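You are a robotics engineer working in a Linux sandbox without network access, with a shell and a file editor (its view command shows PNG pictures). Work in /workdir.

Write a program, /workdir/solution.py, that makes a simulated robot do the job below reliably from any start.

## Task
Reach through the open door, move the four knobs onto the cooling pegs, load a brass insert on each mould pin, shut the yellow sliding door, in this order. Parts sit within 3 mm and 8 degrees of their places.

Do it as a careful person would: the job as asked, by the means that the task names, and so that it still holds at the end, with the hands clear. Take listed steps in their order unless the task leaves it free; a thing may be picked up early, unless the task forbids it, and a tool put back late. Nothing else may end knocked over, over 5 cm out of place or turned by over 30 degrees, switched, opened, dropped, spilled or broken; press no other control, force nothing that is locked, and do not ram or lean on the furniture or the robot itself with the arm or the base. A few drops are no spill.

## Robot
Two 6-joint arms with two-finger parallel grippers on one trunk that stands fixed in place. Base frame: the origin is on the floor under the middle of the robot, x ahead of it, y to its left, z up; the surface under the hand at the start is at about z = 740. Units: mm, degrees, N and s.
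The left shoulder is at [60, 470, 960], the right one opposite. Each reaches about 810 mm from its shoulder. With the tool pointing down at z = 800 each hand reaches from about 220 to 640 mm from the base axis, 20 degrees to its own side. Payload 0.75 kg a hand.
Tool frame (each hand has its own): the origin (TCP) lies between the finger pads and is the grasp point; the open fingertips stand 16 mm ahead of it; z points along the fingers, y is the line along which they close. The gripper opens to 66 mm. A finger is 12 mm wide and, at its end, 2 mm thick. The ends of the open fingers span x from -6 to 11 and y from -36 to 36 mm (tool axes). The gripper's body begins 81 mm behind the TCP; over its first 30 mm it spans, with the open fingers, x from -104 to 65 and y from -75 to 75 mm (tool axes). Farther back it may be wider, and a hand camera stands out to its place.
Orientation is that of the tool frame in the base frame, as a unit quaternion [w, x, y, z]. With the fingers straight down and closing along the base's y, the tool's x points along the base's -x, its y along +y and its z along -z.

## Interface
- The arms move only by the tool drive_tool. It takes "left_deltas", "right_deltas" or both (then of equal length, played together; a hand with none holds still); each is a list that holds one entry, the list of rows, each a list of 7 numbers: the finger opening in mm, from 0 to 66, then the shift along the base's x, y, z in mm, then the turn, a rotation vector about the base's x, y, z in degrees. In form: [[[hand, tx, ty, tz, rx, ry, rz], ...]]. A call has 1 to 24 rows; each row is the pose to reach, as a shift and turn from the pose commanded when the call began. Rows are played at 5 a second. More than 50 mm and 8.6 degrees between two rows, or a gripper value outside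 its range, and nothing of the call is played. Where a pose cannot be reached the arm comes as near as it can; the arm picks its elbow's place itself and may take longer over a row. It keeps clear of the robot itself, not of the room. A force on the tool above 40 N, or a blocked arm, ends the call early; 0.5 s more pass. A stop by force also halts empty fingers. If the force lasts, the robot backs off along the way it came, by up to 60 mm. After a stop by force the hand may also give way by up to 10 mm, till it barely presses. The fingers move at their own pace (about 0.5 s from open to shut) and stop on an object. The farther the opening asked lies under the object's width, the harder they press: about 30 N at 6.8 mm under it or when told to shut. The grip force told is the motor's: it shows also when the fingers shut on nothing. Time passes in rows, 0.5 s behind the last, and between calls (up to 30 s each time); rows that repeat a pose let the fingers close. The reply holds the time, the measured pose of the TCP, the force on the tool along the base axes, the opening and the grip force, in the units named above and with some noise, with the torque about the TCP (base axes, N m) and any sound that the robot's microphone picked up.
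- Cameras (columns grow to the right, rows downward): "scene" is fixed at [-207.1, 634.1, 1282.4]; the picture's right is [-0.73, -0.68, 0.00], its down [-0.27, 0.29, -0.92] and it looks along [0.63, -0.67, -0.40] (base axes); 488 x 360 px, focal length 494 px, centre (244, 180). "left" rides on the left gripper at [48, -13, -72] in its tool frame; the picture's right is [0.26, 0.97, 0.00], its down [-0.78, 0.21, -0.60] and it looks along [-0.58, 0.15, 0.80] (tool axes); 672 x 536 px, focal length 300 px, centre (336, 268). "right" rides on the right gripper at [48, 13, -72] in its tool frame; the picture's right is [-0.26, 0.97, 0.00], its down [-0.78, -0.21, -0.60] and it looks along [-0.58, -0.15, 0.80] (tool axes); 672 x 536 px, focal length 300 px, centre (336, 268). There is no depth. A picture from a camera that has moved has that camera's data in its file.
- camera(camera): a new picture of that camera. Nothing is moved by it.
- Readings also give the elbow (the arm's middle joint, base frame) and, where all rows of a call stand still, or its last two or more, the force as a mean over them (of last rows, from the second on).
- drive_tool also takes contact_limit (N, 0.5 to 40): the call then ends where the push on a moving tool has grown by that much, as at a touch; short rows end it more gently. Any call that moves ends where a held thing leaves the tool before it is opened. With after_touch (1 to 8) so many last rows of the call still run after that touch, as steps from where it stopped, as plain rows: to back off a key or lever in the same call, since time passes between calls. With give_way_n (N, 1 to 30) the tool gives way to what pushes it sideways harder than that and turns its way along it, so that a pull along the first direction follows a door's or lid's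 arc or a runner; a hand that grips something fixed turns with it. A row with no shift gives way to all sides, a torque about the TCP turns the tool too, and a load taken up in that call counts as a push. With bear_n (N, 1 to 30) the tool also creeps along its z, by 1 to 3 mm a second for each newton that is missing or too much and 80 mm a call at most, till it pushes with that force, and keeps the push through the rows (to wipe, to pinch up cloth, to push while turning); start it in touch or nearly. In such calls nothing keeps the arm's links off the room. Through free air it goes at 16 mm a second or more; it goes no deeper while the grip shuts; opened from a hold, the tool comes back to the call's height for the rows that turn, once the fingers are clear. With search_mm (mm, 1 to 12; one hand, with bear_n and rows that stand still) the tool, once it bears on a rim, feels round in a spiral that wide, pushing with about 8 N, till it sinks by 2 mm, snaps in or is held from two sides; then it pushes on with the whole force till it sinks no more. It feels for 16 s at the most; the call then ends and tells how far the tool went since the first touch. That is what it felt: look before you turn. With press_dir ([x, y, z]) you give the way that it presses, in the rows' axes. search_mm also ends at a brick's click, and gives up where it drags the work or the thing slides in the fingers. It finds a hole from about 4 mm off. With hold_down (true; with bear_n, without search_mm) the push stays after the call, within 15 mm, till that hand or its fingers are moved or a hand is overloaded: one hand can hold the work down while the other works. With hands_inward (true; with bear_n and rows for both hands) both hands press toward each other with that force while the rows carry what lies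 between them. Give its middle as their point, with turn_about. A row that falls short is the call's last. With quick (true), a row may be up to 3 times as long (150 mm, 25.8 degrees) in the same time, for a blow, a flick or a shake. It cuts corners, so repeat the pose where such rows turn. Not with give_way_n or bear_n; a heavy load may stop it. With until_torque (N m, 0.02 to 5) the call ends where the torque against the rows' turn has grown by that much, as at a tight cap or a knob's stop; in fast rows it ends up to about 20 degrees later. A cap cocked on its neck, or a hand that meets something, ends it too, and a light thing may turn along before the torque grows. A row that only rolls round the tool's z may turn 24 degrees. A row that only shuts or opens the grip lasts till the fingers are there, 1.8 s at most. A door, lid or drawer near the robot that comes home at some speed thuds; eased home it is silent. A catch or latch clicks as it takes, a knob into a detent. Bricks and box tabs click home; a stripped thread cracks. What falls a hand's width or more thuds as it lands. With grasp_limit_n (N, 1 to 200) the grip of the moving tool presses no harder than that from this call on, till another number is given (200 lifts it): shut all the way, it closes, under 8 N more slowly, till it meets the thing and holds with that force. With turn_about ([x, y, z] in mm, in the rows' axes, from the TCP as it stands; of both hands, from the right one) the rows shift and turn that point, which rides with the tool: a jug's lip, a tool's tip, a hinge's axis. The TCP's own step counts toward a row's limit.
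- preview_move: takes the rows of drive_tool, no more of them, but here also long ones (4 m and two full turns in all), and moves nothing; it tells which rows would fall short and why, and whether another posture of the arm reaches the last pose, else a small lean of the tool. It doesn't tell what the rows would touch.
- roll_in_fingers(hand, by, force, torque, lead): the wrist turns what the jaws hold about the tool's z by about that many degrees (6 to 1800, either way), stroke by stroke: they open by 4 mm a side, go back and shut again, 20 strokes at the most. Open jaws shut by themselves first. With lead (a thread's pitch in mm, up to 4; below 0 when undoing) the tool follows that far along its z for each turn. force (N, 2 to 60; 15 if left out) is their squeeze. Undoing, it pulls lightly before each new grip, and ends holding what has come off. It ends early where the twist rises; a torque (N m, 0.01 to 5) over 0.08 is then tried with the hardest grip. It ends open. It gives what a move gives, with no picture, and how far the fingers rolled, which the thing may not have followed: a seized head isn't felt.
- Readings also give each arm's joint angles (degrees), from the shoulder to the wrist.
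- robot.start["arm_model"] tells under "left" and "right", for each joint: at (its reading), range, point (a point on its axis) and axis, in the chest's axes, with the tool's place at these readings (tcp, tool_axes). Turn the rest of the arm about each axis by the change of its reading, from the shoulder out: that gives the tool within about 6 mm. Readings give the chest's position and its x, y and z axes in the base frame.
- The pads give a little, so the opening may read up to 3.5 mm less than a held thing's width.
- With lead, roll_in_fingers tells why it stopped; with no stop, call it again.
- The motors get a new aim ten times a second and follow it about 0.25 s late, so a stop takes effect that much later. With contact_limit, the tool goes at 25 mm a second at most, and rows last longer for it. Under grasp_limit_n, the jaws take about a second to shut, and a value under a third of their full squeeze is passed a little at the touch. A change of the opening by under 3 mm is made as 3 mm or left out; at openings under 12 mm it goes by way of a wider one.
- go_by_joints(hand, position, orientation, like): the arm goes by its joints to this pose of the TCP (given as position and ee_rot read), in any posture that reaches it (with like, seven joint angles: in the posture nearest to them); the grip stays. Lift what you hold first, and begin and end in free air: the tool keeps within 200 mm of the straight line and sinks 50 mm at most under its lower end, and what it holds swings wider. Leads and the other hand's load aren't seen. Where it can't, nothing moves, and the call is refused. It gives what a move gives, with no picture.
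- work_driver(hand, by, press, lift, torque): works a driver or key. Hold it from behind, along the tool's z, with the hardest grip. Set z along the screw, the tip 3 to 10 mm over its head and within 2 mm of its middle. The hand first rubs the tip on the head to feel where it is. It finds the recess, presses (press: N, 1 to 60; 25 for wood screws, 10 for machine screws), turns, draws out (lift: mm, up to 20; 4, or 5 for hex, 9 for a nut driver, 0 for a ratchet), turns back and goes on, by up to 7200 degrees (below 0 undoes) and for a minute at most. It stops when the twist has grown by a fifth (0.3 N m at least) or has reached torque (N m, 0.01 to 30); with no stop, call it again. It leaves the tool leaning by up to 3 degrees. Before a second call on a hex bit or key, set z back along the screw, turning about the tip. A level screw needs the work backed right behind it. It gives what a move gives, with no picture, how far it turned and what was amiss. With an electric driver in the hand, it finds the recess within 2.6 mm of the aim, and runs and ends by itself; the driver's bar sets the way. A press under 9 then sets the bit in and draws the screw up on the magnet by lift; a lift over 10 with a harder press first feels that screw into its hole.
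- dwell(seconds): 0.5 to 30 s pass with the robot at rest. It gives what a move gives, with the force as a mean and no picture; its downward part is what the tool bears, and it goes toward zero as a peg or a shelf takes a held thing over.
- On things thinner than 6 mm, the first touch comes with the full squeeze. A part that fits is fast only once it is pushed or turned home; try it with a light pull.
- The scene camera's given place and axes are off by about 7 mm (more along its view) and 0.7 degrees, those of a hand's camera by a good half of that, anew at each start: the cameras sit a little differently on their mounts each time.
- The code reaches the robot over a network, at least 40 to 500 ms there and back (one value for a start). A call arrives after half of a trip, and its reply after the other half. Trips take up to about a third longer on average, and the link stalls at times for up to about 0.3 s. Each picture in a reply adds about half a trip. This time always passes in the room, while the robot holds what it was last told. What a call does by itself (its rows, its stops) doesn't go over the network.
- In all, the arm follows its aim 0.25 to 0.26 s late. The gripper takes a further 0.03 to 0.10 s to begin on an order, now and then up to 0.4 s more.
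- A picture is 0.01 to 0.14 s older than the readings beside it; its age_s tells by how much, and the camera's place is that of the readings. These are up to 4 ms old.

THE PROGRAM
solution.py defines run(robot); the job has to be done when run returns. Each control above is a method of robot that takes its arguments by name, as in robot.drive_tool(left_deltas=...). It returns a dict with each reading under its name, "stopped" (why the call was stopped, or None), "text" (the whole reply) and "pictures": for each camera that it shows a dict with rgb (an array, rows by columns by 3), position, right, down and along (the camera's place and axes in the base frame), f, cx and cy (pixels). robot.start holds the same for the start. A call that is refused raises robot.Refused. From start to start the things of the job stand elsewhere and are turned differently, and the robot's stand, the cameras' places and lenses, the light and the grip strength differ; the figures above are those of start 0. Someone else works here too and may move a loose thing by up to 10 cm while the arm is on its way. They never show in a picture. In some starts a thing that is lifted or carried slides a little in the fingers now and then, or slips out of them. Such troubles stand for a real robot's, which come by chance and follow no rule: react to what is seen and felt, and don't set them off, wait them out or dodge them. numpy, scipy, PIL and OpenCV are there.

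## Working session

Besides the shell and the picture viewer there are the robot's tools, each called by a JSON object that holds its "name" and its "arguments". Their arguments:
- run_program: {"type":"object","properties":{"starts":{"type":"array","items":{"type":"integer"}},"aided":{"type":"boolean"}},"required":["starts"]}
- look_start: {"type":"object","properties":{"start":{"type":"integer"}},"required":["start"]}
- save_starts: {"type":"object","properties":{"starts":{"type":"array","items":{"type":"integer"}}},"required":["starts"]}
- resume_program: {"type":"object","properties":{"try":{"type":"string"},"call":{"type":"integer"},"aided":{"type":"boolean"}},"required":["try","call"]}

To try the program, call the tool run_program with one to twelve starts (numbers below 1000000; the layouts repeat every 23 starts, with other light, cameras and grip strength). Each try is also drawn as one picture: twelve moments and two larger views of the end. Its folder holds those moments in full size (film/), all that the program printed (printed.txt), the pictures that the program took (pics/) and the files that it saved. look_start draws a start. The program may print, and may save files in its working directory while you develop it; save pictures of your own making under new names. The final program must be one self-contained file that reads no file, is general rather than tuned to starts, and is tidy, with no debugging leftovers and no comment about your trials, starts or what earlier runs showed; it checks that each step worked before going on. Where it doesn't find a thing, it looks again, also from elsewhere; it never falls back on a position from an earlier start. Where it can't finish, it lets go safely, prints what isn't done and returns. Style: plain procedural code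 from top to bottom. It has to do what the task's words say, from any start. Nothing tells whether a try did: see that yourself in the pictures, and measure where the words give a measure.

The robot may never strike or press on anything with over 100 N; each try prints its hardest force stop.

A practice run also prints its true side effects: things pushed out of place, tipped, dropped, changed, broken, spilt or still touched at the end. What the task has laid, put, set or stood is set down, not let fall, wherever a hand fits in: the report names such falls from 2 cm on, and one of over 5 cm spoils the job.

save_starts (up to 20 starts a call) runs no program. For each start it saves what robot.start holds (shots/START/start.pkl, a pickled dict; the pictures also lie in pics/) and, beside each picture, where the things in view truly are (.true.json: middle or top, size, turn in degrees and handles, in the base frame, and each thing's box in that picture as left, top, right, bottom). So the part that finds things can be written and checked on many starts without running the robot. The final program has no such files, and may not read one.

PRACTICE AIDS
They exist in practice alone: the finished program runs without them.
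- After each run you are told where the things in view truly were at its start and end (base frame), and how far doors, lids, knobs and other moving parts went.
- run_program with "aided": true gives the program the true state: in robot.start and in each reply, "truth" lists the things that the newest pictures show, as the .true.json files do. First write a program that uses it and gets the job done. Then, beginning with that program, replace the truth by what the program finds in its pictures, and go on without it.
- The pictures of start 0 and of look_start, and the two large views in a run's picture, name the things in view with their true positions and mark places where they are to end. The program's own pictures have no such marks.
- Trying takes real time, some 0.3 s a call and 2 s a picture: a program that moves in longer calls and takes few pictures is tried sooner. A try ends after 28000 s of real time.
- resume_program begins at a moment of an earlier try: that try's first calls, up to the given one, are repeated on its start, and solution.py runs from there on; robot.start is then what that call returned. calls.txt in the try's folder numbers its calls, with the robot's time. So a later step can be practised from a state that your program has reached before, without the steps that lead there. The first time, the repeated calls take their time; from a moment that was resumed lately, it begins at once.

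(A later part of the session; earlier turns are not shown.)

```bash
cd /workdir; cat src/p3.py; cat src/p4.py
```

```text
# ---------------------------------------------------------------------------------------------
# Room for the arm, and paths
# ---------------------------------------------------------------------------------------------
def hand_spheres(arm, gap):
    """Centres (tool frame) and radii of spheres that cover the hand and what it holds."""
    spheres = [(x, side * (gap / 2 + y), z, 0.04 * (16.5 - z))
               for z, back, front, inner, outer in FINGER_SECTIONS for side in (-1, 1)
               for x in (back, (back + front) / 2, front) for y in (inner, outer)]
    spheres += [*BODY_SPHERES, (55, 15 * arm.side, -80, 19)]
    if arm.held:
        centre, axis = arm.grip
        spheres += [(*point, 0) for r, h in arm.held.kind.rings
                    for point in circle(centre + h * axis, axis, r, 10)]
    spheres = np.array(spheres, float)
    return spheres[:, :3], spheres[:, 3]


def arm_cones(world, arm):
    elbow, wrist, position, _ = chain(arm, true_joints(world, arm))
    return [((a + b) / 2, unit(b - a), np.linalg.norm(b - a) / 2 + 25, radius, radius)
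            for a, b, radius in ((arm.shoulder, elbow, 50), (elbow, wrist, 50), (wrist, position, 110))]


def other_arm(world, arm):
    return world.arms[arm is world.arms[0]]


def clearance(arm, obstacles, joints, gap):
    """The least distance of the arm from the obstacles at each of these sets of joint angles."""
    centres, radii = hand_spheres(arm, gap)
    radii = np.append(radii, [38] * 4 + [48])
    room = []
    for batch in np.split(joints, range(40, len(joints), 40)):
        elbow, wrist, position, axes = chain(arm, batch)
        points = np.concatenate([position[:, None] + centres @ axes.transpose(0, 2, 1),
                                 np.linspace(wrist, elbow, 6, axis=1)[:, 1:]], axis=1)
        room.append((distance_to(obstacles, points) - radii).min(1))
    return np.concatenate(room)


def reachable(joints):
    return np.all((joints > JOINT_LOW) & (joints < JOINT_HIGH), axis=-1)


def posture_cost(joints):
    """Low for postures far from a straight elbow, a straight wrist and a twisted hand."""
    return ((np.maximum(90 - joints[..., 2], 0) / 32) ** 2 + np.maximum(35 - joints[..., 4], 0) / 10
            + np.maximum(joints[..., 4] - 100, 0) / 15 + np.log1p((joints[..., 3] / 70) ** 2)
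            + np.log1p((joints[..., 5] / 80) ** 2))


def way(start, end):
    """About how far the parts of the hand travel between two sets of joint angles."""
    return np.linalg.norm((end - start) * [9, 9, 7, 3, 4, 2], axis=-1)


def hand_marks(arm, joints):
    """Where the TCP and the hand's farthest corner are."""
    positions, attitudes = forward(arm, joints)
    return np.stack([positions, positions + attitudes @ [-100.0, 0.0, -110.0]], axis=-2)


def waypoints(world, arm, ends):
    """Joint angles drawn by chance round the ends of a move and between them, mostly farther back
    and higher. Some keep the hand's attitude and some the wrist's joints."""
    draw = world.random
    between = ends[0] + np.clip(draw.uniform(-0.6, 1.6, (400, 1)), 0, 1) * (ends[1] - ends[0])
    positions, attitudes = forward(arm, between)
    size = draw.uniform(0.2, 1, (400, 1)) * np.linspace(0.8, 1.6, 400)[:, None]
    nodes = inverse(arm, positions + size * draw.uniform((-170, -120, -20), (30, 120, 170), (400, 3)),
                    rotation(size * draw.normal(0, 10, (400, 3))) @ attitudes)
    nodes[::2, 3:] = between[::2, 3:] + size[::2] * draw.normal(0, 15, (200, 3))
    return nodes[reachable(nodes)]


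def in_steps(start, end, step):
    return np.linspace(start, end, 2 + int(way(start, end) / step))[1:]


def free_steps(clear, start, end):
    """The steps from start straight toward end as far as they are clear, and whether all are."""
    steps = in_steps(start, end, 10.0)
    for first in range(0, len(steps), 12):
        good = clear(steps[first:first + 12])
        if not good.all():
            return steps[:first + np.argmin(good)], False
    return steps, True


def grow_route(clear, ends, nodes):
    """Grow routes from both ends toward the nodes and toward each other. Returns the first whole
    route, or None."""
    trees = [[ends[:1]], [ends[1:]]]
    for turn, aim in enumerate(nodes):
        grown = {}
        for side in (turn % 2, 1 - turn % 2):
            tips = np.array([route[-1] for route in trees[side]])
            route = trees[side][np.argmin(way(tips, aim))]
            steps, whole = free_steps(clear, route[-1], aim)
            if whole and grown:
                grown[side] = route
                return np.vstack([grown[0], grown[1][::-1]])
            if len(steps) < 3:
                break
            aim = steps[-1 if whole else -2]
            grown[side] = np.vstack([route, aim])
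            trees[side].append(grown[side])
    return None


def straightened(clear, route):
    """The route with its corners cut, seen from its last point."""
    stops = np.vstack([route[:1], *(in_steps(a, b, 70.0) for a, b in zip(route, route[1:]))])
    kept = [len(stops) - 1]
    while kept[-1]:
        kept.append(next(k for k in range(kept[-1])
                         if k == kept[-1] - 1 or free_steps(clear, stops[kept[-1]], stops[k])[1]))
    return stops[kept]


def find_path(world, arm, goal):
    """Joint angles to pass through so that the arm keeps clear of everything."""
    obstacles = solids(world, extra=arm_cones(world, other_arm(world, arm)))
    gap = max(arm.gap, arm.opening)
    ends = np.array([true_joints(world, arm), goal])
    room_at_ends, marks_at_ends = clearance(arm, obstacles, ends, gap), hand_marks(arm, ends)

    def clear(joints):
        gone = np.linalg.norm(hand_marks(arm, joints)[:, None] - marks_at_ends, axis=-1).max(-1)
        needed = np.min(room_at_ends - 1.5 + gone * margin / 180, axis=1)
        return clearance(arm, obstacles, joints, gap) >= np.minimum(needed, margin)

    for margin in (22.0, 15.0, 9.0):
        if free_steps(clear, *ends)[1]:
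            return ends[1:]
        nodes = waypoints(world, arm, ends)
        route = grow_route(clear, ends, nodes[clear(nodes)])
        if route is not None:
            LOG.append(("wide", margin))
            return straightened(clear, straightened(clear, route))[1:]
    raise Setback(f"the {arm.name} arm finds no free path")


# ---------------------------------------------------------------------------------------------
# Moving. A joint only follows once its command leads it by its play, so the commands do.
# ---------------------------------------------------------------------------------------------
def play(world, arm, commands, **options):
    """Send commanded joint angles as rows. Returns why the arm was stopped, or None."""
    start, start_axes = forward(arm, arm.command)
    positions, attitudes = forward(arm, np.asarray(commands))
    rows = np.column_stack([np.full(len(positions), arm.opening), positions - start,
                            rotation_vector(attitudes @ start_axes.T)])
    before = arm.q
    reply = world.robot.drive_tool(**{arm.name + "_deltas": [rows.tolist()]}, **options)
    for each in world.arms:
        take_reading(each, reply)
    arm.command = arm.q.copy() if reply["stopped"] else np.array(commands[-1])
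    loosen_arm(world, arm, way(before, arm.q))
    carry_along(world, arm)
    TRACE(world, arm, before, reply)
    return reply["stopped"]


def carry_along(world, arm):
    if arm.held:
        position, axes = tool_pose(world, arm)
        arm.held.centre, arm.held.axis = position + axes @ arm.grip[0], axes @ arm.grip[1]


def joint_play(arm):
    """Half of each joint's dead band; the shoulder's grows with the load."""
    reach = np.linalg.norm((forward(arm, arm.q)[0] - arm.shoulder)[:2])
    return PLAY + [0, 0.0009 * reach, 0, 0, 0, 0]


def short_steps(arm, commands):
    """The commands after the first, with more put between those too far apart for a row."""
    positions, attitudes = forward(arm, commands)
    shifts = np.linalg.norm(np.diff(positions, axis=0), axis=1)
    turns = np.linalg.norm(rotation_vector(attitudes[1:] @ attitudes[:-1].transpose(0, 2, 1)), axis=1)
    return np.concatenate([np.linspace(start, end, 2 + int(max(shift / 45, turn / 7.5)))[1:]
                           for start, end, shift, turn in zip(commands, commands[1:], shifts, turns)])


def follow(world, arm, changes):
    """Take the joints through these changes, one a row."""
    start, half_play = arm.q, joint_play(arm)
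    lead, last, commands = arm.command - start, np.zeros(6), []
    for change in changes:
        turning = np.abs(change - last) > 0.025
        ahead = np.sign(change - last)
        lead = np.where(turning, ahead * np.maximum(half_play, ahead * lead), lead)
        last = np.where(turning, change, last)
        commands.append(start + change + lead)
    commands = short_steps(arm, np.array([arm.command, *commands, commands[-1]]))
    for batch in np.array_split(commands, 1 + (len(commands) - 1) // 22):
        stopped = play(world, arm, batch)
        if arm.held and arm.gap < arm.held.kind.gaps[0]:
            raise Setback(f"the {arm.held.kind.name} slipped out of the fingers")
        if stopped:
            raise Setback(f"the {arm.name} arm was stopped: {stopped}")
    free = (np.abs(arm.q - start) > 0.12) & (np.abs(arm.q - start - last) < 0.6 * np.abs(last) + 0.1)
    arm.command = np.where(free, arm.q + np.sign(lead) * half_play, arm.command)


def go(world, arm, goal, pace=28.0):
    """Move straight in the joints to these true angles, by about pace mm a row."""
    change = goal - true_joints(world, arm)
    steps = np.array([0.5] + [1.0] * int(way(0, change) / pace) + [0.5])
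    follow(world, arm, np.outer(np.cumsum(steps) / steps.sum(), change))


def nudge(world, arm, shift):
    """Shift the TCP a little, with the wrist's joints left as they are."""
    joints = true_joints(world, arm)
    positions = forward(arm, joints + np.vstack([np.zeros(6), 0.01 * np.eye(6)[:3]]))[0]
    joints[:3] += 0.85 * np.linalg.solve((positions[1:] - positions[0]).T / 0.01, shift)
    go(world, arm, joints, pace=4.0)


def glide(world, arm, position, axes, pace=7.0):
    """Move the TCP straight to a pose nearby, by about pace mm a row."""
    start, start_axes = tool_pose(world, arm)
    turn = rotation_vector(axes @ start_axes.T)
    count = 2 + int((np.linalg.norm(position - start) + 3 * np.linalg.norm(turn)) / pace)
    share = np.linspace(0, 1, count + 1)[1:, None]
    joints = inverse(arm, start + share * (position - start), rotation(share * turn) @ start_axes)
    if not np.all((joints > JOINT_LOW - 7) & (joints < JOINT_HIGH + 7)):
        raise Setback(f"the {arm.name} arm does not reach")
    follow(world, arm, joints - true_joints(world, arm))


def lift(world, arm, rise):
    position, axes = tool_pose(world, arm)
    glide(world, arm, position + rise * UP, axes)


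def strain(arm):
    """How far the command leads the TCP beyond what the joints' play explains."""
    lead, half_play = arm.command - arm.q, joint_play(arm)
    return forward(arm, arm.q + lead - np.clip(lead, -half_play, half_play))[0] - forward(arm, arm.q)[0]


def relax(world, arm):
    """Take back whatever the command leads the joints by, so that the hand no longer presses."""
    play(world, arm, np.linspace(arm.command, arm.q, 5)[1:])


def set_fingers(world, arm, opening):
    arm.opening = opening
    play(world, arm, [arm.command] * 3)


def travel(world, arm, position, axes):
    """Go to a pose on a free path, with the other arm out of the way."""
    idle = other_arm(world, arm)
    if not idle.parked:
        park(world, idle)
    arm.parked = False
    take_path(world, arm, inverse(arm, position, axes))


def take_path(world, arm, goal):
    for joints in find_path(world, arm, goal):
        go(world, arm, joints)


def park(world, arm):
    position = arm.shoulder + [150, 60 * arm.side, 20]
    take_path(world, arm, inverse(arm, position, hand_attitude(20 * arm.side, 0)))
    arm.parked = True


def take_view(world, arm):
    view = new_view(arm, world.robot.camera(camera=arm.name)["pictures"][arm.name])
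    arm.q = view.q
    carry_along(world, arm)
    return view


def look(world, arm):
    view = take_view(world, arm)
    try:
        study(world, view)
    finally:
        SEEN(world, view)
    return view


# ---------------------------------------------------------------------------------------------
# Choosing what to do next. A job is its cost, the arm, the part, the attitude of the grip, the
# part's end that is to be the top, and the target (frame and foot) where it is to stand.
# ---------------------------------------------------------------------------------------------
NO_JOB = (np.inf,)


def cheapest(options):
    return min(options, key=lambda option: option[0], default=NO_JOB)


def pose_costs(world, arm, obstacles, positions, attitudes, gap, rises=(4.0, 18.0, HOVER + 8)):
    """What it costs to come down to each of these poses: infinite where the arm doesn't reach or
    has no room. After setbacks the costs vary by chance, so that other ways are tried."""
    joints = np.array([inverse(arm, positions + rise * UP, attitudes) for rise in rises])
    good = reachable(joints).all(0) & (np.ptp(joints, axis=0).max(-1) < 45)
    room = np.full(good.shape, np.inf)
    for level in joints:
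        if good.any():
            room[good] = np.minimum(room[good], clearance(arm, obstacles, level[good], gap))
            good &= room > max(1.0 - 0.5 * world.setbacks, -2.0)
    costs = posture_cost(joints[0]) + (np.maximum(7 - room, 0) / 1.5) ** 2
    costs += 0.7 * min(world.setbacks, 4) * world.random.random(costs.shape)
    return np.where(good, costs, np.inf)


def attitude_costs(world, arm, obstacles, point, gap, yaws=YAWS):
    """What it costs to bring the fingers down on a point, for each yaw and lean."""
    attitudes = hand_attitude(yaws[:, None], LEANS)
    costs = pose_costs(world, arm, obstacles, point - attitudes @ GRIP_POINT, attitudes, gap)
    return costs + ((LEANS - 12) / 25) ** 2


def stand_costs(world, arm, kind, foot, without=()):
    """The least cost, for each lean, of holding a part that stands at this foot."""
    point = foot + UP * (kind.half + kind.grip_at)
    return attitude_costs(world, arm, solids(world, without), point, kind.opening).min(0)


def at_lean(costs, lean):
    return costs[LEANS == lean].min(initial=np.inf)


def raising_costs(world, kind, foot):
    """For each yaw, the cost of standing up a part that lies at this foot with its top that way."""
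    quarter, half = np.sum(LEANS < LEANS[0] + 90), len(YAWS) // 2
    costs = []
    for arm in world.arms:
        table = attitude_costs(world, arm, solids(world), foot + UP * kind.radius, kind.opening)
        costs += [(table[:, :-quarter] + table.min(0)[quarter:]).min(1),
                  np.roll((table[:, quarter:] + table.min(0)[:-quarter]).min(1), half)]
    costs = np.min(costs, axis=0)
    return np.minimum(costs, np.roll(costs, half)) if kind.reversible else costs


def standing(part):
    return part.axis[2] > 0.9


def lying(part):
    return abs(part.axis[2]) < 0.9


def heading_of(axis):
    return np.degrees(np.arctan2(axis[..., 1], axis[..., 0]))


def grip_point(part, top):
    """Where the fingers take a part of which this end is to be the top."""
    return part.centre + part.kind.grip_at * top + 1.5 * lying(part) * UP


def grips(world, arm, part):
    """The ways to take a part: cost, attitude, the end that is to be the top, and the lean with
    which the hand holds it upright. A lying part can also be taken by its ends, to be shifted."""
    if lying(part):
        tilt = 5 * round(angle_between(part.axis, UP) / 5)
        yaws, extra = heading_of(part.axis) + SKEWS, (SKEWS[:, None] / 8) ** 2
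        choices = [(end * part.axis, yaws + 90 - 90 * side, end * side * tilt)
                   for end in ((1, -1) if part.kind.reversible else (1,)) for side in (1, -1)]
        choices += [(part.axis, yaws + 90 * side, np.inf) for side in (1, -1)]
    elif standing(part):
        choices, extra = [(part.axis, YAWS, 0)], 0.0
    else:
        choices, extra = [(part.axis, YAWS, np.inf)], 20.0 * (np.abs(LEANS) < 40)
    ring = circle(np.zeros(3), UP, part.kind.radius + 5)
    off_ledges = -2 * unit(ring[floor_under(world, part.centre + ring) > part.centre[2] - 4].sum(0))
    obstacles, ways = solids(world, [part]), []
    for top, yaws, turn in choices:
        costs = attitude_costs(world, arm, obstacles, grip_point(part, top) + off_ledges,
                               part.kind.opening, yaws)
        ways += [(column.min(), hand_attitude(yaws[column.argmin()], lean), top, lean + turn)
                 for lean, column in zip(LEANS, (costs + extra).T) if np.isfinite(column.min())]
    return ways


def seated_on(world, part):
    """The index of the pin that a part sits on as it should, or None."""
    offsets = part.centre - UP * part.kind.half - pin_places(world, part.kind.goal)
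    index = int(np.argmin(np.linalg.norm(offsets, axis=1)))
    return index if standing(part) and np.linalg.norm(offsets[index]) < 5.5 else None


def loose_parts(world, kind):
    return [part for part in parts_of(world, kind) if seated_on(world, part) is None]


def parts_near(world, kind, foot, gap):
    """The parts that leave less than this gap to one of a kind that stands at this foot."""
    return [part for part in world.parts if not among(part, [arm.held for arm in world.arms])
            and np.linalg.norm((part.centre - foot)[:2]) < part.kind.radius + kind.radius + gap]


def open_pins(world, kind):
    """The pins, each as frame and foot, that are free for a part of this kind."""
    return [(kind.goal, foot) for foot in PINS[kind.goal]
            if not parts_near(world, kind, placed(world.state, kind.goal, foot), 5)]


def free_spots(world, kind):
    """Places on the table, each as frame and foot, where a part can be set down for a while."""
    return [("machine", foot) for foot in SPOTS
            if not parts_near(world, kind, placed(world.state, "machine", foot), 24)]


def direct_job(world, kind):
    """The next part that one arm can take straight to a pin, when all are shared out best."""
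    parts, pins = loose_parts(world, kind), open_pins(world, kind)
    jobs = [[NO_JOB] * len(pins) for _ in parts]
    for arm in world.arms:
        stands = [stand_costs(world, arm, kind, placed(world.state, *pin)) for pin in pins]
        for row, part in zip(jobs, parts):
            for (cost, attitude, top, lean), k in product(grips(world, arm, part), range(len(pins))):
                total = cost + at_lean(stands[k], lean) + 0.15 * arm.parked
                row[k] = cheapest([row[k], (total, arm, part, attitude, top, pins[k])])
    costs = np.array([[min(job[0], 40) for job in row] for row in jobs]).reshape(len(parts), len(pins))
    return cheapest(jobs[i][k] for i, k in zip(*linear_sum_assignment(costs)))


def staging_job(world, part):
    """The best way to set a part down on a free spot: upright and within reach of an arm that can
    take it on to a pin or, failing that, in whatever way it can rest."""
    kind = part.kind
    ways = [(arm, *grip) for arm in world.arms for grip in grips(world, arm, part)]
    jobs = [(cost + ROUGH, arm, part, attitude, top, None) for arm, cost, attitude, top, _ in ways]
    pins = open_pins(world, kind) or [(kind.goal, foot) for foot in PINS[kind.goal]]
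    onward = {arm.name: np.min([stand_costs(world, arm, kind, placed(world.state, *pin), world.parts)
                                for pin in pins], axis=0) for arm in world.arms}
    for spot in free_spots(world, kind) if ways else ():
        stands = {arm.name: stand_costs(world, arm, kind, placed(world.state, *spot)) for arm in world.arms}
        later = min(np.min(stands[name] + onward[name]) for name in HANDS)
        jobs += [(cost + at_lean(stands[arm.name], lean) + later, arm, part, attitude, top, spot)
                 for arm, cost, attitude, top, lean in ways]
    return cheapest(jobs)


def next_job(world, kind):
    """The next move toward having all parts of a kind on their pins."""
    job = cheapest(staging_job(world, part) for foot in pin_places(world, kind.goal)
                   for part in parts_near(world, kind, foot, 8) if part.kind is not kind)
    if job[0] == np.inf:
        job = direct_job(world, kind)
        if job[0] > DEAR * (1 + world.detours):
            awkward = [job[2]] if job[0] < np.inf else loose_parts(world, kind)
            job = cheapest([job, *(staging_job(world, part) for part in awkward)])
    return job
```

```bash
cd /workdir; cat src/p5.py
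```

```text
# ---------------------------------------------------------------------------------------------
# Looking round
# ---------------------------------------------------------------------------------------------
def inspect(world, spot):
    """Take a picture of a point (base frame) from 200 mm or more, with the arm that best can.
    Returns the view, or None if there is no good one."""
    attitudes = hand_attitude(YAWS[::2, None], np.arange(-10.0, 41.0, 10.0)).reshape(-1, 3, 3)
    choices = []
    for arm, farther in product(world.arms, (0.0, 1.0)):
        positions = spot - attitudes @ (np.array([24.0, 0.0, 135.0]) + farther * np.array([-8, 0, 70]))
        costs = pose_costs(world, arm, solids(world), positions, attitudes, 130.0, (-15.0, 0.0))
        eyes = positions + attitudes @ arm.mount[0]
        costs += ((angle_between(eyes - spot, UP) - 22) / 15) ** 2 + 0.7 * arm.parked + 3 * farther
        hidden = distance_to(solids(world, world.parts, keep_free=False),
                             np.linspace(spot + 25 * UP, eyes, 25)).min(0) < 3
        best = np.argmin(np.where(hidden, np.inf, costs))
        choices.append((np.inf if hidden[best] else costs[best], arm, positions[best], attitudes[best]))
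    cost, arm, position, attitude = cheapest(choices)
    if cost == np.inf:
        return None
    arm.opening = 66.0
    travel(world, arm, position, attitude)
    try:
        return look(world, arm)
    except Setback:
        return None


def well_supported(view, frame):
    fitting, shown = view.support[frame]
    return fitting >= 40 and fitting > 0.55 * shown


def fit_machine(world, views):
    """Find the cameras' mounts and the machine in these views, which take turns between the
    hands. True if the machine fits them."""
    if not all([measure_mount(world, views[k::2]) for k in range(2)]):
        return False
    for view in views:
        measure_attitude(world, view)
    for view in views:
        set_camera(world, view)
    search_frame(world, views, "machine", np.arange(400, 601, 50), np.arange(-250, 251, 50), 50)
    views = [view for view in views if locate(world, view)]
    for view in views:
        study(world, view)
        SEEN(world, view)
    return sum(well_supported(view, "machine") for view in views) >= 2


def find_machine(world):
    """Draw the hands back from the machine and turn them till their pictures show where it is."""
    views = [new_view(arm, world.robot.start["pictures"][arm.name]) for arm in world.arms]
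    prior = world.cov
    for x, yaw, lean in ((245, 50, 0), (225, 20, -12), (215, 70, 0), (205, -10, -8), (230, 35, 10)):
        world.state, world.cov, world.parts = np.zeros(len(prior)), prior.copy(), []
        try:
            for arm in world.arms:
                position, axes = forward(arm, arm.q)
                position[0] = x
                go(world, arm, inverse(arm, position, axes))
                go(world, arm, inverse(arm, position, hand_attitude(-arm.side * yaw, lean)))
            views += [take_view(world, arm) for arm in world.arms]
            if fit_machine(world, views):
                return
        except Setback as trouble:
            print(f"Setback: {trouble}.")
    raise GiveUp("the machine was not found")


def missing(world):
    return [kind for kind in (KNOB, INSERT) if len(parts_of(world, kind)) < 4]


def search(world):
    """Look from place after place till all the parts are known, nearest to the last loss first."""
    spots = [(-160, y, TABLE_Z) for y in (300, 150, 0, -200, 430, -380)]
    spots += [(-10, y, 780) for y in (145, -145)] + [(110, 0, 835), (-270, 150, 740), (-270, -150, 740)]
    spots.insert(0 if among(KNOB, missing(world)) else 4, (0, 0, MOULD_Z))
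    spots = list(placed(world.state, "machine", spots))
    if world.lost_at is not None:
        spots.insert(0, np.append(world.lost_at[:2], floor_under(world, world.lost_at)))
        spots.sort(key=lambda spot: np.linalg.norm((spot - world.lost_at)[:2]))
    world.searched = True
    for spot in spots:
        if missing(world):
            inspect(world, spot)
            world.knob_lost |= among(KNOB, missing(world))
    if missing(world):
        world.setbacks += 2
        raise Setback(f"not all {missing(world)[0].name}s were found")


def look_again(world, parts):
    """Look at each of these parts anew, and forget those that don't show. Where one lies in the
    room kept for the leaflet, the leaflet must stand farther back."""
    for part in parts:
        part.view, part.distance = None, np.inf
    for part in parts:
        before = part.centre
        if part.view is None:
            inspect(world, part.centre)
        origin, axes = frame_pose(world.state, "machine")
        x, y, _ = (part.centre - origin) @ axes
        if part.view is None:
            forget(world, part)
        elif y < LEAFLET_ROOM[0][1][1] and np.linalg.norm(part.centre - before) < 5:
            back = x + part.kind.radius + 8 - LEAFLET_ROOM[0][0][0]
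            world.leaflet_back = max(world.leaflet_back, min(back, 115.0))


# ---------------------------------------------------------------------------------------------
# Taking a part and setting it down
# ---------------------------------------------------------------------------------------------
def roomy_grip(world, arm, part, attitude, top):
    """The grip point, moved aside a little if that gives the fingers more room."""
    shifts = np.pad(grid(np.arange(-2.0, 2.1), np.arange(-2.0, 2.1)), ((0, 0), (0, 1)))
    points = grip_point(part, top) + shifts
    joints = inverse(arm, points - attitude @ GRIP_POINT + 3 * UP, attitude)
    room = clearance(arm, solids(world, [part]), joints, part.kind.opening)
    return points[np.argmax(np.minimum(room, 4.5) - 0.3 * np.linalg.norm(shifts, axis=1))]


def reach_round(world, arm, point, attitude):
    """Bring the open fingers down on a point."""
    glide(world, arm, point - attitude @ GRIP_POINT + 18 * UP, attitude)
    for _ in range(14):
        position, axes = tool_pose(world, arm)
        miss = point - position - axes @ GRIP_POINT
        aside = np.linalg.norm(miss[:2])
        if (aside < 1.3 and abs(miss[2]) < 1.6) or np.linalg.norm(strain(arm)) > 18:
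            break
        nudge(world, arm, np.append(miss[:2], max(miss[2], -7.0 if aside < 3.5 else -1.0)))
    NOTE("at grip", miss)
    if np.linalg.norm(miss) > 4:
        raise Setback("the fingers do not get round the part")


def pick(world, arm, part, attitude, top):
    kind, planned, axis = part.kind, part.centre, part.axis
    arm.opening = kind.opening
    travel(world, arm, grip_point(part, top) - attitude @ GRIP_POINT + HOVER * UP, attitude)
    part.distance = np.inf
    if look(world, arm) is not part.view:
        look_again(world, [part])
        raise Setback(f"the {kind.name} is not where it was")
    sense = np.sign(part.axis @ axis) if kind.reversible else 1.0
    if np.linalg.norm(part.centre - planned) > 6 or angle_between(sense * part.axis, axis) > 12:
        raise Setback(f"the {kind.name} lies otherwise than it seemed")
    if lying(part):
        turn = about(2, np.degrees(np.cross(axis, sense * part.axis)[2]))
        attitude, top = turn @ attitude, turn @ top
    reach_round(world, arm, roomy_grip(world, arm, part, attitude, top), attitude)
    look(world, arm)
    position, axes = tool_pose(world, arm)
    set_fingers(world, arm, 2 * kind.radius + 5)
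    set_fingers(world, arm, 0.0)
    NOTE("gap", arm.gap, (part.centre - position) @ axes)
    if not kind.gaps[0] < arm.gap < kind.gaps[1]:
        raise Setback(f"the fingers missed the {kind.name}")
    by_ends = abs(top @ axes[:, 1]) > 0.7
    arm.held = part
    arm.grip = ((part.centre - position) @ axes * [1, 0, 1],
                unit(top @ axes * ([0, 1, 0] if by_ends else [1, 0, 1])))
    carry_along(world, arm)
    lift(world, arm, HOVER)
    look(world, arm)


def held_miss(world, arm, target):
    """The shift that would bring the held part to rest on a target."""
    part = arm.held
    to_middle = part.axis * part.kind.half if standing(part) else UP * resting_height(part.kind, part.axis)
    return placed(world.state, *target) + to_middle - part.centre


def tilted_to(attitudes, held_axis, tilt):
    """These attitudes, each turned by as little as gives the held part this tilt."""
    axes = attitudes @ held_axis
    return rotation(unit(np.cross(UP, axes)) * (tilt - angle_between(axes, UP))[..., None]) @ attitudes


def put_attitude(world, arm, target, tilt):
    """The cost and the attitude of the best way to set the held part down with this tilt. A part
    is laid down so that it can be stood up next."""
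    kind, foot = arm.held.kind, placed(world.state, *target)
    attitudes = hand_attitude(YAWS[:, None], LEANS).reshape(-1, 3, 3)
    errors = np.abs(angle_between(attitudes @ arm.grip[1], UP) - tilt)
    if errors.min() > 10:
        return np.inf, None
    attitudes = tilted_to(attitudes[errors < errors.min() + 1], arm.grip[1], tilt)
    positions = foot + UP * resting_height(kind, attitudes[0] @ arm.grip[1]) - attitudes @ arm.grip[0]
    empty = SimpleNamespace(**{**vars(arm), "held": None})
    costs = pose_costs(world, empty, solids(world), positions, attitudes, arm.gap + RELEASE)
    costs += (angle_between(attitudes[..., 2], -UP) / 40) ** 2
    if 45 < tilt < 135 and costs.min() < np.inf:
        costs += np.interp(heading_of(attitudes @ arm.grip[1]), YAWS,
                           np.minimum(raising_costs(world, kind, foot), 60), period=360)
    return costs.min(), attitudes[costs.argmin()]


def choose_target(world, arm, wanted):
    """Where and how to set the held part down: upright on the wanted target if it can still go
    there, else on another pin or a free spot, else on its side or head. Returns the target, the
    attitude and the part's tilt."""
    kind = arm.held.kind
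    spots = free_spots(world, kind)
    pins = open_pins(world, kind) if kind is world.turn_of else []
    for tilt, targets in ((0.0, pins + spots), (angle_between(postures(kind)[1], UP), spots), (180.0, spots)):
        choices = []
        for target in targets:
            cost, attitude = put_attitude(world, arm, target, tilt)
            cost += 0 if target == wanted else 6 if target in pins else 25
            choices.append((cost, target, attitude, tilt))
        if cheapest(choices)[0] < np.inf:
            return cheapest(choices)[1:]
    raise Setback(f"there is no place for the {kind.name}")


def lower(world, arm, target, pin, unloaded):
    """Lower the held part over a pin of this height till it is down or bears on something, which
    shows as an upward force above the unloaded reading."""
    stalls, lined_up = 0, 0
    for _ in range(40):
        miss = held_miss(world, arm, target) + SKEW(pin)
        height, aside = -miss[2], np.linalg.norm(miss[:2])
        NOTE("lower", miss, stalls, strain(arm), arm.force)
        if height < 1.0 or stalls >= (2 if height < 4 else 4) or arm.force[2] - unloaded > 8:
            break
        drop = min(3.0 if height > pin - 1 else 4.0, height + 1)
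        if height < pin - 4 or not pin:
            miss[:2] = 0
        elif height > pin + 5:
            drop = min(8.0, height - pin - 3)
        elif aside > 0.9 + 0.1 * lined_up and height > pin + 0.5:
            drop, lined_up = height - pin - 3, lined_up + 1
        nudge(world, arm, np.append(miss[:2], -drop))
        stalls = stalls + 1 if drop >= 2 and height + held_miss(world, arm, target)[2] < 0.8 else 0


def seat(world, arm, target, pin):
    """Lower the held part onto its target. Where it stays on the pin's tip, it bears on that
    lightly and circles till it sinks."""
    unloaded = arm.force[2]
    lower(world, arm, target, pin, unloaded)
    if pin and -held_miss(world, arm, target)[2] > pin - 5:
        relax(world, arm)
        play(world, arm, [arm.command] * 3, bear_n=6.0, search_mm=5.0, press_dir=[0.0, 0.0, -1.0])
        arm.command = arm.q.copy()
        NOTE("felt", held_miss(world, arm, target), arm.force)
        lower(world, arm, target, 0.0, unloaded)
    relax(world, arm)


def put(world, arm, wanted):
    part = arm.held
    target, attitude, tilt = choose_target(world, arm, wanted)
    NOTE("put", target, tilt, attitude[:, 2])
    pin = PIN_HEIGHT.get(target[0], 0.0)

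    def above(axes, height):
        rest = resting_height(part.kind, axes @ arm.grip[1])
        return placed(world.state, *target) + UP * (rest + height) - axes @ arm.grip[0]

    travel(world, arm, above(attitude, HOVER + 6), attitude)
    look(world, arm)
    if parts_near(world, part.kind, placed(world.state, *target), 3):
        raise Setback(f"something is in the {part.kind.name}'s place")
    for _ in range(4):
        if abs(angle_between(part.axis, UP) - tilt) > 20:
            raise Setback(f"the {part.kind.name} has turned in the fingers")
        attitude = tilted_to(tool_pose(world, arm)[1], arm.grip[1], tilt)
        glide(world, arm, above(attitude, pin + 13), attitude)
        look(world, arm)
        seat(world, arm, target, pin)
        look(world, arm)
        miss = held_miss(world, arm, target)
        NOTE("down", miss, arm.force)
        if (miss[2] > -5 and np.linalg.norm(miss[:2]) < (5 if pin else 20)
                and abs(angle_between(part.axis, UP) - tilt) < 14):
            break
        lift(world, arm, max(pin + 10 + miss[2], 5.0))
    else:
        raise Setback(f"the {part.kind.name} does not go down")
    let_go(world, arm)
    world.detours = 0 if pin else world.detours + 1
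    if look(world, arm) is not part.view:
        look_again(world, [part])


def let_go(world, arm):
    part, arm.held = arm.held, None
    part.distance = np.inf
    part.axis = min(postures(part.kind), key=lambda axis: angle_between(axis, part.axis))
    set_fingers(world, arm, min(arm.gap + RELEASE, 66.0))
    lift(world, arm, HOVER)


def recover(world, trouble):
    """After a setback: note what was dropped, and bring the working hand up into free air."""
    print(f"Setback: {trouble}.")
    world.setbacks += 1
    for arm in (arm for arm in world.arms if not arm.parked):
        relax(world, arm)
        if arm.held and arm.gap < arm.held.kind.gaps[0]:
            forget(world, arm.held)
            world.knob_lost |= arm.held.kind is KNOB
            arm.held = None
        if arm.held is None:
            set_fingers(world, arm, max(arm.opening, min(max(arm.gap + RELEASE, 34.0), 66.0)))
        position, axes = tool_pose(world, arm)
        rises = np.arange(0.0, 41.0, 10.0)
        room = clearance(arm, solids(world), inverse(arm, position + np.outer(rises, UP), axes), arm.gap)
        rise = rises[np.argmax(np.minimum(room, 10))]
        if rise:
            with suppress(Setback):
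                lift(world, arm, rise)


def all_seated(world, kind):
    return len({seated_on(world, part) for part in parts_of(world, kind)} - {None}) == 4


def confirm(world, kind):
    """Look at the parts of a kind once more; True if each shows on its pin."""
    for part in parts_of(world, kind):
        part.view, part.distance = None, np.inf
    inspect(world, pin_places(world, kind.goal).mean(0))
    look_again(world, [part for part in parts_of(world, kind) if part.view is None])
    return all_seated(world, kind)


def move_parts(world, kind):
    """Bring the four parts of a kind onto their pins, and see that they are there."""
    world.turn_of, world.setbacks, target = kind, 0, None
    for _ in range(80):
        SNAP(world)
        holding = [arm for arm in world.arms if arm.held]
        try:
            if holding:
                put(world, holding[0], target)
                world.setbacks = max(world.setbacks - 2, 0)
            elif all_seated(world, kind):
                if confirm(world, kind):
                    return
            elif (missing(world) and not world.searched) or not loose_parts(world, kind):
                search(world)
            else:
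                job = next_job(world, kind)
                if job[0] == np.inf:
                    look_again(world, loose_parts(world, kind))
                    raise Setback(f"no {kind.name} can be reached")
                _, arm, part, attitude, top, target = job
                NOTE("job", job[0], arm.name, part.kind.name, part.centre, part.axis, target, attitude[:, 2])
                pick(world, arm, part, attitude, top)
        except Setback as trouble:
            recover(world, trouble)
            if world.setbacks > 14:
                break
    raise GiveUp(f"not all {kind.name}s are on their pins")


# ---------------------------------------------------------------------------------------------
# The door
# ---------------------------------------------------------------------------------------------
def door_gap(world):
    return DOOR_TRAVEL + world.state[frame_slice("door")][1]


def door_way(world):
    return -frame_pose(world.state, "door")[1][:, 1]


def handle_pose(world, axes):
    """Where the TCP is when it holds the handle."""
    return placed(world.state, "door", HANDLE) - axes @ HANDLE_GRIP


def door_job(world):
    """The arm and attitude that can slide the door farthest, and how far that is."""
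    slides = np.linspace(0, door_gap(world) + 25, 14)
    moving, fixed = solids(world, ["handle"]), solids(world, DOOR_BOXES)
    jobs = []
    for arm, yaw, lean in product(world.arms, np.arange(-70, 71, 10), np.arange(30, 81, 10)):
        axes = hand_attitude(yaw, lean)
        joints = inverse(arm, handle_pose(world, axes) + np.outer(slides, door_way(world)), axes)
        before = inverse(arm, handle_pose(world, axes) - np.outer([0, 30, 60], axes[:, 2]), axes)
        if reachable(before).all() and clearance(arm, moving, before, 50.0).min() > 7:
            good = reachable(joints) & (clearance(arm, fixed, joints, 50.0) > 15)
            good &= np.abs(np.diff(joints, axis=0, prepend=joints[:1])).max(1) < 30
            count = int(np.cumprod(good).sum())
            if count > 2:
                cost = posture_cost(joints[:count]).max() + (yaw / 45) ** 2 + len(slides) - count
                cost += 8 * (count < len(slides)) + 0.7 * world.setbacks * world.random.random()
                jobs.append((cost, arm, axes, slides[count - 1]))
    if not jobs:
        raise Setback("the door's handle cannot be reached")
    return cheapest(jobs)[1:]


def push_door(world, arm, goal):
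    """Slide the gripped door till its gap is this small or it goes no farther; ease it home."""
    stalls = 0
    for _ in range(40):
        rest, near_home = door_gap(world) - goal, door_gap(world) < 35
        if rest < 3 or stalls >= 3 or (stalls and -arm.force @ door_way(world) > 20) or arm.gap < 5:
            break
        step = min(rest, 4.0) if near_home else min(rest, door_gap(world) - 25, 100.0)
        position, axes = tool_pose(world, arm)
        glide(world, arm, position + step * door_way(world), axes, pace=2.0 if near_home else 8.0)
        gone = (tool_pose(world, arm)[0] - position) @ door_way(world)
        world.state[frame_slice("door").start + 1] -= gone
        stalls = stalls + 1 if gone < 1.0 else 0
        NOTE("slide", step, gone, door_gap(world), arm.force, arm.gap)
        if not near_home:
            relax(world, arm)


def slide_door(world):
    arm, axes, reach = door_job(world)
    NOTE("door", arm.name, axes[:, 2], reach, door_gap(world))
    arm.opening = 50.0
    travel(world, arm, handle_pose(world, axes) - 60 * axes[:, 2], axes)
    look(world, arm)
    try:
        glide(world, arm, handle_pose(world, axes) - 25 * axes[:, 2], axes)
        glide(world, arm, handle_pose(world, axes), axes)
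        for _ in range(2):
            nudge(world, arm, handle_pose(world, axes) - tool_pose(world, arm)[0])
        set_fingers(world, arm, 0.0)
        NOTE("handle gap", arm.gap)
        if not HANDLE_RADIUS < arm.gap < 2 * HANDLE_RADIUS + 6:
            raise Setback("the fingers missed the handle")
        push_door(world, arm, max(door_gap(world) - reach + 10, -15.0))
    finally:
        world.cov[frame_slice("door"), frame_slice("door")] += np.diag([0.0, 8.0 ** 2, 0.0])
        relax(world, arm)
        set_fingers(world, arm, 50.0)
        position, axes = tool_pose(world, arm)
        glide(world, arm, position - 60 * axes[:, 2], axes)


def shut_door(world):
    """Slide the door by its handle till a picture shows it shut."""
    world.setbacks = 0
    for _ in range(8):
        SNAP(world)
        try:
            slide_door(world)
            view = inspect(world, placed(world.state, "door", (-120.0, 195.6, 760.0)))
            NOTE("door seen", view and view.support, door_gap(world))
            if view and well_supported(view, "door") and door_gap(world) < 3:
                return
        except Setback as trouble:
            recover(world, trouble)
    raise GiveUp("the door is not shut")


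# ---------------------------------------------------------------------------------------------
# The job
# ---------------------------------------------------------------------------------------------
def set_down(world, arm):
    """Put what a hand holds on a free spot or, failing that, straight down."""
    with suppress(Setback):
        put(world, arm, None)
    if arm.held:
        origin, axes = frame_pose(world.state, "machine")
        foot = np.append(arm.held.centre[:2], floor_under(world, arm.held.centre))
        with suppress(Setback):
            lower(world, arm, ("machine", (foot - origin) @ axes), 0.0, arm.force[2])
        relax(world, arm)
        let_go(world, arm)


def withdraw(world):
    """Let go of everything and take both hands away."""
    for arm in sorted(world.arms, key=lambda arm: arm.parked):
        for _ in range(3):
            try:
                if arm.held:
                    set_down(world, arm)
                if not arm.parked:
                    park(world, arm)
            except Setback as trouble:
                recover(world, trouble)


def run(robot):
    world = new_world(robot)
    try:
        find_machine(world)
    except GiveUp as trouble:
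        print(f"Nothing is done: {trouble}.")
        return
    steps = ["the knobs are not all on the cooling pegs", "the inserts are not all on the mould pins",
             "the door is not shut"]
    try:
        move_parts(world, KNOB)
        steps.pop(0)
        move_parts(world, INSERT)
        move_parts(world, KNOB)
        steps.pop(0)
        shut_door(world)
        steps.pop(0)
    except GiveUp as trouble:
        print(f"Giving up: {trouble}.")
    withdraw(world)
    print("Not done: " + "; ".join(steps) + "." if steps else "Done.")
```

```bash
cd /workdir; cat dev/dbg.py dev/sv.py dev/zv.py dev/lv.py dev/ed.py tab.py; ls runs/017_start5
```

```text
import pickle, time, traceback
DBG = dict(views=[], steps=[], notes=[], t0=time.time(), calls=0, truth=None)
np.set_printoptions(precision=1, suppress=True, linewidth=170)
def NOTE(*a):
    print(f"[{DBG['calls']}]", *[round(float(x), 1) if isinstance(x, (float, np.floating)) else x for x in a])
def TRACE(world, arm, before, reply):
    DBG['steps'].append((DBG['calls'], arm.name, before, arm.q.copy(), arm.command.copy(), arm.gap, arm.force, reply['stopped'], reply['time_s']))
    extra = [l for l in reply['text'].split('\n') if not l.startswith(('left', 'right', 'time_s', 'chest', 'stops so far')) or 'stopped' in l]
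    if extra: print(f"[{DBG['calls']}]   ", ' | '.join(extra)[:300])
def TRUE(world, part):
    th = DBG['truth'] or []
    door = [t for t in th if 'door' in t['name']]
    th = [t for t in th if part.kind.name in t['name']]
    if not th or not door: return ()
    if 'off' not in DBG: DBG['off'] = np.array(door[0]['centre'][:2]) + [81, -383.4]
    c = part.centre + np.append(DBG['off'] - world.state[24:26], 0)
    t = min(th, key=lambda t: np.linalg.norm(t['centre'] - c))
    return 'ERR', c - t['centre'], 'tilt', round(angle_between(part.axis, UP)), t.get('tilt')
def SEEN(world, view):
    fits = [(w, f.kind.name, g, f.centre, f.axis, f.score, f.shown, f.debug) for w, v, g, f in [l for l in LOG if l[0] != 'wide']]; LOG.clear()
    DBG['views'].append(dict(call=DBG['calls'], arm=view.arm.name, q=view.q, gap=view.gap, f=view.f, centre=view.centre, jpg=cv2.imencode('.png', view.raw)[1],
        state=world.state.copy(), cov=world.cov.copy(), debug=view.debug[:4], support=view.support, mounts=[a.mount for a in world.arms], fits=fits, truth=DBG['truth'],
        parts=[(p.kind.name, p.centre.copy(), p.axis.copy(), among(p, [a.held for a in world.arms])) for p in world.parts], grip=view.arm.grip if view.arm.held else None))
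    h = [f for f in fits if f[0] == 'held']
    print(f"[{DBG['calls']}] view {len(DBG['views'])-1} {view.arm.name}", ' '.join(f'{a}/{b}' for a, b in view.support.values()), 'K%d I%d' % (len(parts_of(world, KNOB)), len(parts_of(world, INSERT))),
          *(('held', view.arm.grip[0], np.round(np.degrees(np.arctan2(view.arm.grip[1][0], -view.arm.grip[1][2])), 1), np.round(np.degrees(view.arm.grip[1][1]), 1), 'score %.2f shown %.2f' % h[-1][5:7], *TRUE(world, view.arm.held)) if h and view.arm.held else ()))
def SNAP(world):
    import copy
    parts = [dict({k: v for k, v in vars(p).items() if k not in ('view', 'debug')}, kind=p.kind.name) for p in world.parts]
    arms = [dict(vars(a), held=next((i for i, p in enumerate(world.parts) if p is a.held), None)) for a in world.arms]
    rest = {k: v for k, v in vars(world).items() if k not in ('robot', 'arms', 'parts', 'turn_of')}
    DBG.setdefault('snaps', {})[DBG['calls']] = copy.deepcopy((parts, arms, rest, world.turn_of.name))
def UNSNAP(snap, robot):
    kinds = dict(knob=KNOB, insert=INSERT)
    parts = [SimpleNamespace(**dict(p, kind=kinds[p['kind']], view=None)) for p in snap[0]]
    arms = [SimpleNamespace(**dict(a, held=None if a['held'] is None else parts[a['held']])) for a in snap[1]]
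    return SimpleNamespace(robot=robot, parts=parts, arms=arms, turn_of=kinds[snap[3]], **snap[2])
_new_view, _run = new_view, run
def new_view(arm, picture):
    v = _new_view(arm, picture); v.raw = np.asarray(picture['rgb'])[..., :3].astype(np.uint8); return v
class Counting:
    def __init__(s, r): s.r = r; s.start = r.start; s.Refused = r.Refused
    def __getattr__(s, n):
        def f(**k):
            r = getattr(s.r, n)(**k); DBG['calls'] += 1
            if n == 'camera': DBG['truth'] = r.get('truth')
            return r
        return f
def run(robot):
    DBG['start'] = robot.start
    try:
        if RESUME:
            global new_world, find_machine, move_parts
            old = pickle.load(open(RESUME[0], 'rb')); DBG['calls'] = RESUME[1]; DBG['start'] = old['start']
            w = UNSNAP(old['snaps'][RESUME[1]], Counting(robot)); first = w.turn_of
            new_world = lambda r: w; find_machine = lambda w: None; _mp = move_parts
            move_parts = lambda w, kind: None if (kind is KNOB and first is INSERT) or RESUME[2:] else _mp(w, kind)
        _run(Counting(robot))
    except Exception: print(traceback.format_exc())
    print('real', round(time.time() - DBG['t0']), 'cpu', round(time.process_time()))
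    pickle.dump(DBG, open('dbg.pkl', 'wb'))
# show views of a run with fits:  sv.py RUN v1 v2 ... [-c crop] 
import sys,glob,pickle,numpy as np,cv2
from geo import sheet,draw
np.set_printoptions(precision=1,suppress=True,linewidth=170)
def load(run):
    r,_,s=str(run).partition(':'); d=sorted(glob.glob(f'/workdir/runs/{int(r):03d}_'+(f'start{s}' if s else '*')))[-1]; return pickle.load(open(d+'/dbg.pkl','rb'))
def pic(v,s=1,marks=True,which=None):
    raw=cv2.imdecode(v['jpg'],1)
    im=cv2.resize(np.clip(255*(raw/255)**.8,0,255).astype(np.uint8),None,fx=s,fy=s,interpolation=cv2.INTER_CUBIC)
    if marks:
        px,ed,fo,no=v['debug']; ok=fo&(abs(((px-ed)*no).sum(1))<1.5)
        for p,o in zip(px*s,ok): cv2.circle(im,(int(p[0]),int(p[1])),1,(0,255,0) if o else (255,0,0),-1)
        for w,k,g,c,a,sc,sh,(px,ed,fo,no) in v['fits']:
            if w=='find' and sc<0.45: continue
            for p,o in zip(px*s,fo): cv2.circle(im,(int(p[0]),int(p[1])),1,(255,0,255) if o else (0,200,255),-1)
    return im
if __name__=='__main__':
    D=load(sys.argv[1]); a=sys.argv[2:]; marks='-n' not in a; a=[x for x in a if x!='-n']
    ids=[int(x) for x in a]
    for i in ids:
        v=D['views'][i]; print(i,'call',v['call'],v['arm'],'gap',v['gap'],'state',v['state'][12*(v['arm']=='right'):][:12],v['state'][24:])
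        for w,k,g,c,ax,sc,sh,_ in v['fits']:
            if w!='find' or sc>0.45: print('    ',w,k,g,'->',c,np.round(ax,2).tolist(),'%.2f %.2f'%(sc,sh))
        if v['truth']:
            for t in v['truth']: print('      T',t.get('name'),t.get('centre'),t.get('tilt'),t.get('yaw')) if isinstance(t,dict) else print(t)
    n=len(ids); sheet([pic(D['views'][i],marks=marks) for i in ids],'sv.png',cols=2 if n<=4 else 3,scale=1 if n<=6 else .75)
# zv.py RUN:START x0 y0 w h scale views...   (crop in the sheet's rotated coordinates)
from sv import *
D=load(sys.argv[1]); x,y,w,h,s=map(int,sys.argv[2:7]); ims=[]
for i in sys.argv[7:]:
    im=pic(D['views'][int(i)],s)[::-1,::-1][y*s:(y+h)*s,x*s:(x+w)*s][::-1,::-1]; ims.append(np.ascontiguousarray(im))
sheet(ims,'sv.png',cols=2,scale=1)
# logged views as live objects
from off import *
from sv import load
def live(D,i,w=None):
    v=D['views'][i]
    if w is None: w=new_world(SimpleNamespace(start=D['start']))
    w.state=v['state'].copy(); w.cov=v['cov'].copy(); arm=w.arms[v['arm']=='right']; arm.q=v['q']; arm.gap=v['gap']
    raw=cv2.imdecode(v['jpg'],1)
    view=SimpleNamespace(arm=arm,q=v['q'],gap=v['gap'],f=v['f'],centre=v['centre'],rgb=cv2.GaussianBlur(raw.astype(np.float32),(0,0),0.7))
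    w.parts=[]
    for a in w.arms: a.held=None
    for k,c,ax,h in v['parts']:
        p=SimpleNamespace(kind=KNOB if k=='knob' else INSERT,centre=c.copy(),axis=ax.copy(),doubt=0,distance=np.inf,view=None); w.parts.append(p)
        if h and v['grip'] is not None: arm.held=p; arm.grip=v['grip']
    set_camera(w,view); view.likeness={kind.name: likeness(view, kind) for kind in (KNOB, INSERT)}
    return w,view,v
def truths(w,v,name):
    th=v['truth'] or []; door=[t for t in th if 'door' in t['name']]
    return [(np.array(t['centre'],float),t) for t in th if name in t['name']]
def sub(f, a, b, n=1):
    f='/workdir/src/'+f; p=open(f).read(); assert p.count(a)==n, (f, a, p.count(a)); open(f,'w').write(p.replace(a,b))
import json,pickle,sys
for s in range(int(sys.argv[1]),int(sys.argv[2])):
    d=pickle.load(open(f'shots/{s}/start.pkl','rb'))
    th={}
    for c in ['scene','left','right']:
        for t in json.load(open(f'shots/{s}/pics/000_{c}.true.json'))['things']:
            th[(t['name'],tuple(t['centre']))]=t
    print('==',s,d['left_position'],d['right_position'],d['chest position'],d['arm_model']['left']['point'][1], d['pictures']['scene']['position'])
    for n in ['fluted knob','brass insert','yellow sliding door']:
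        print('  ',n[:6],' '.join(f"{[int(x) for x in t['centre']]}{'T%d'%t['tilt'] if t.get('tilt') else ''}{t.get('handles','')}{t.get('now','')}{t.get('axis','')}" for k,t in sorted(th.items()) if k[0]==n))
    for k in th:
        if k[0] not in ['fluted knob','brass insert','yellow sliding door']: print('   other',th[k])
calls.txt
dbg.pkl
film
film.png
pics
printed.txt
solution.py
```

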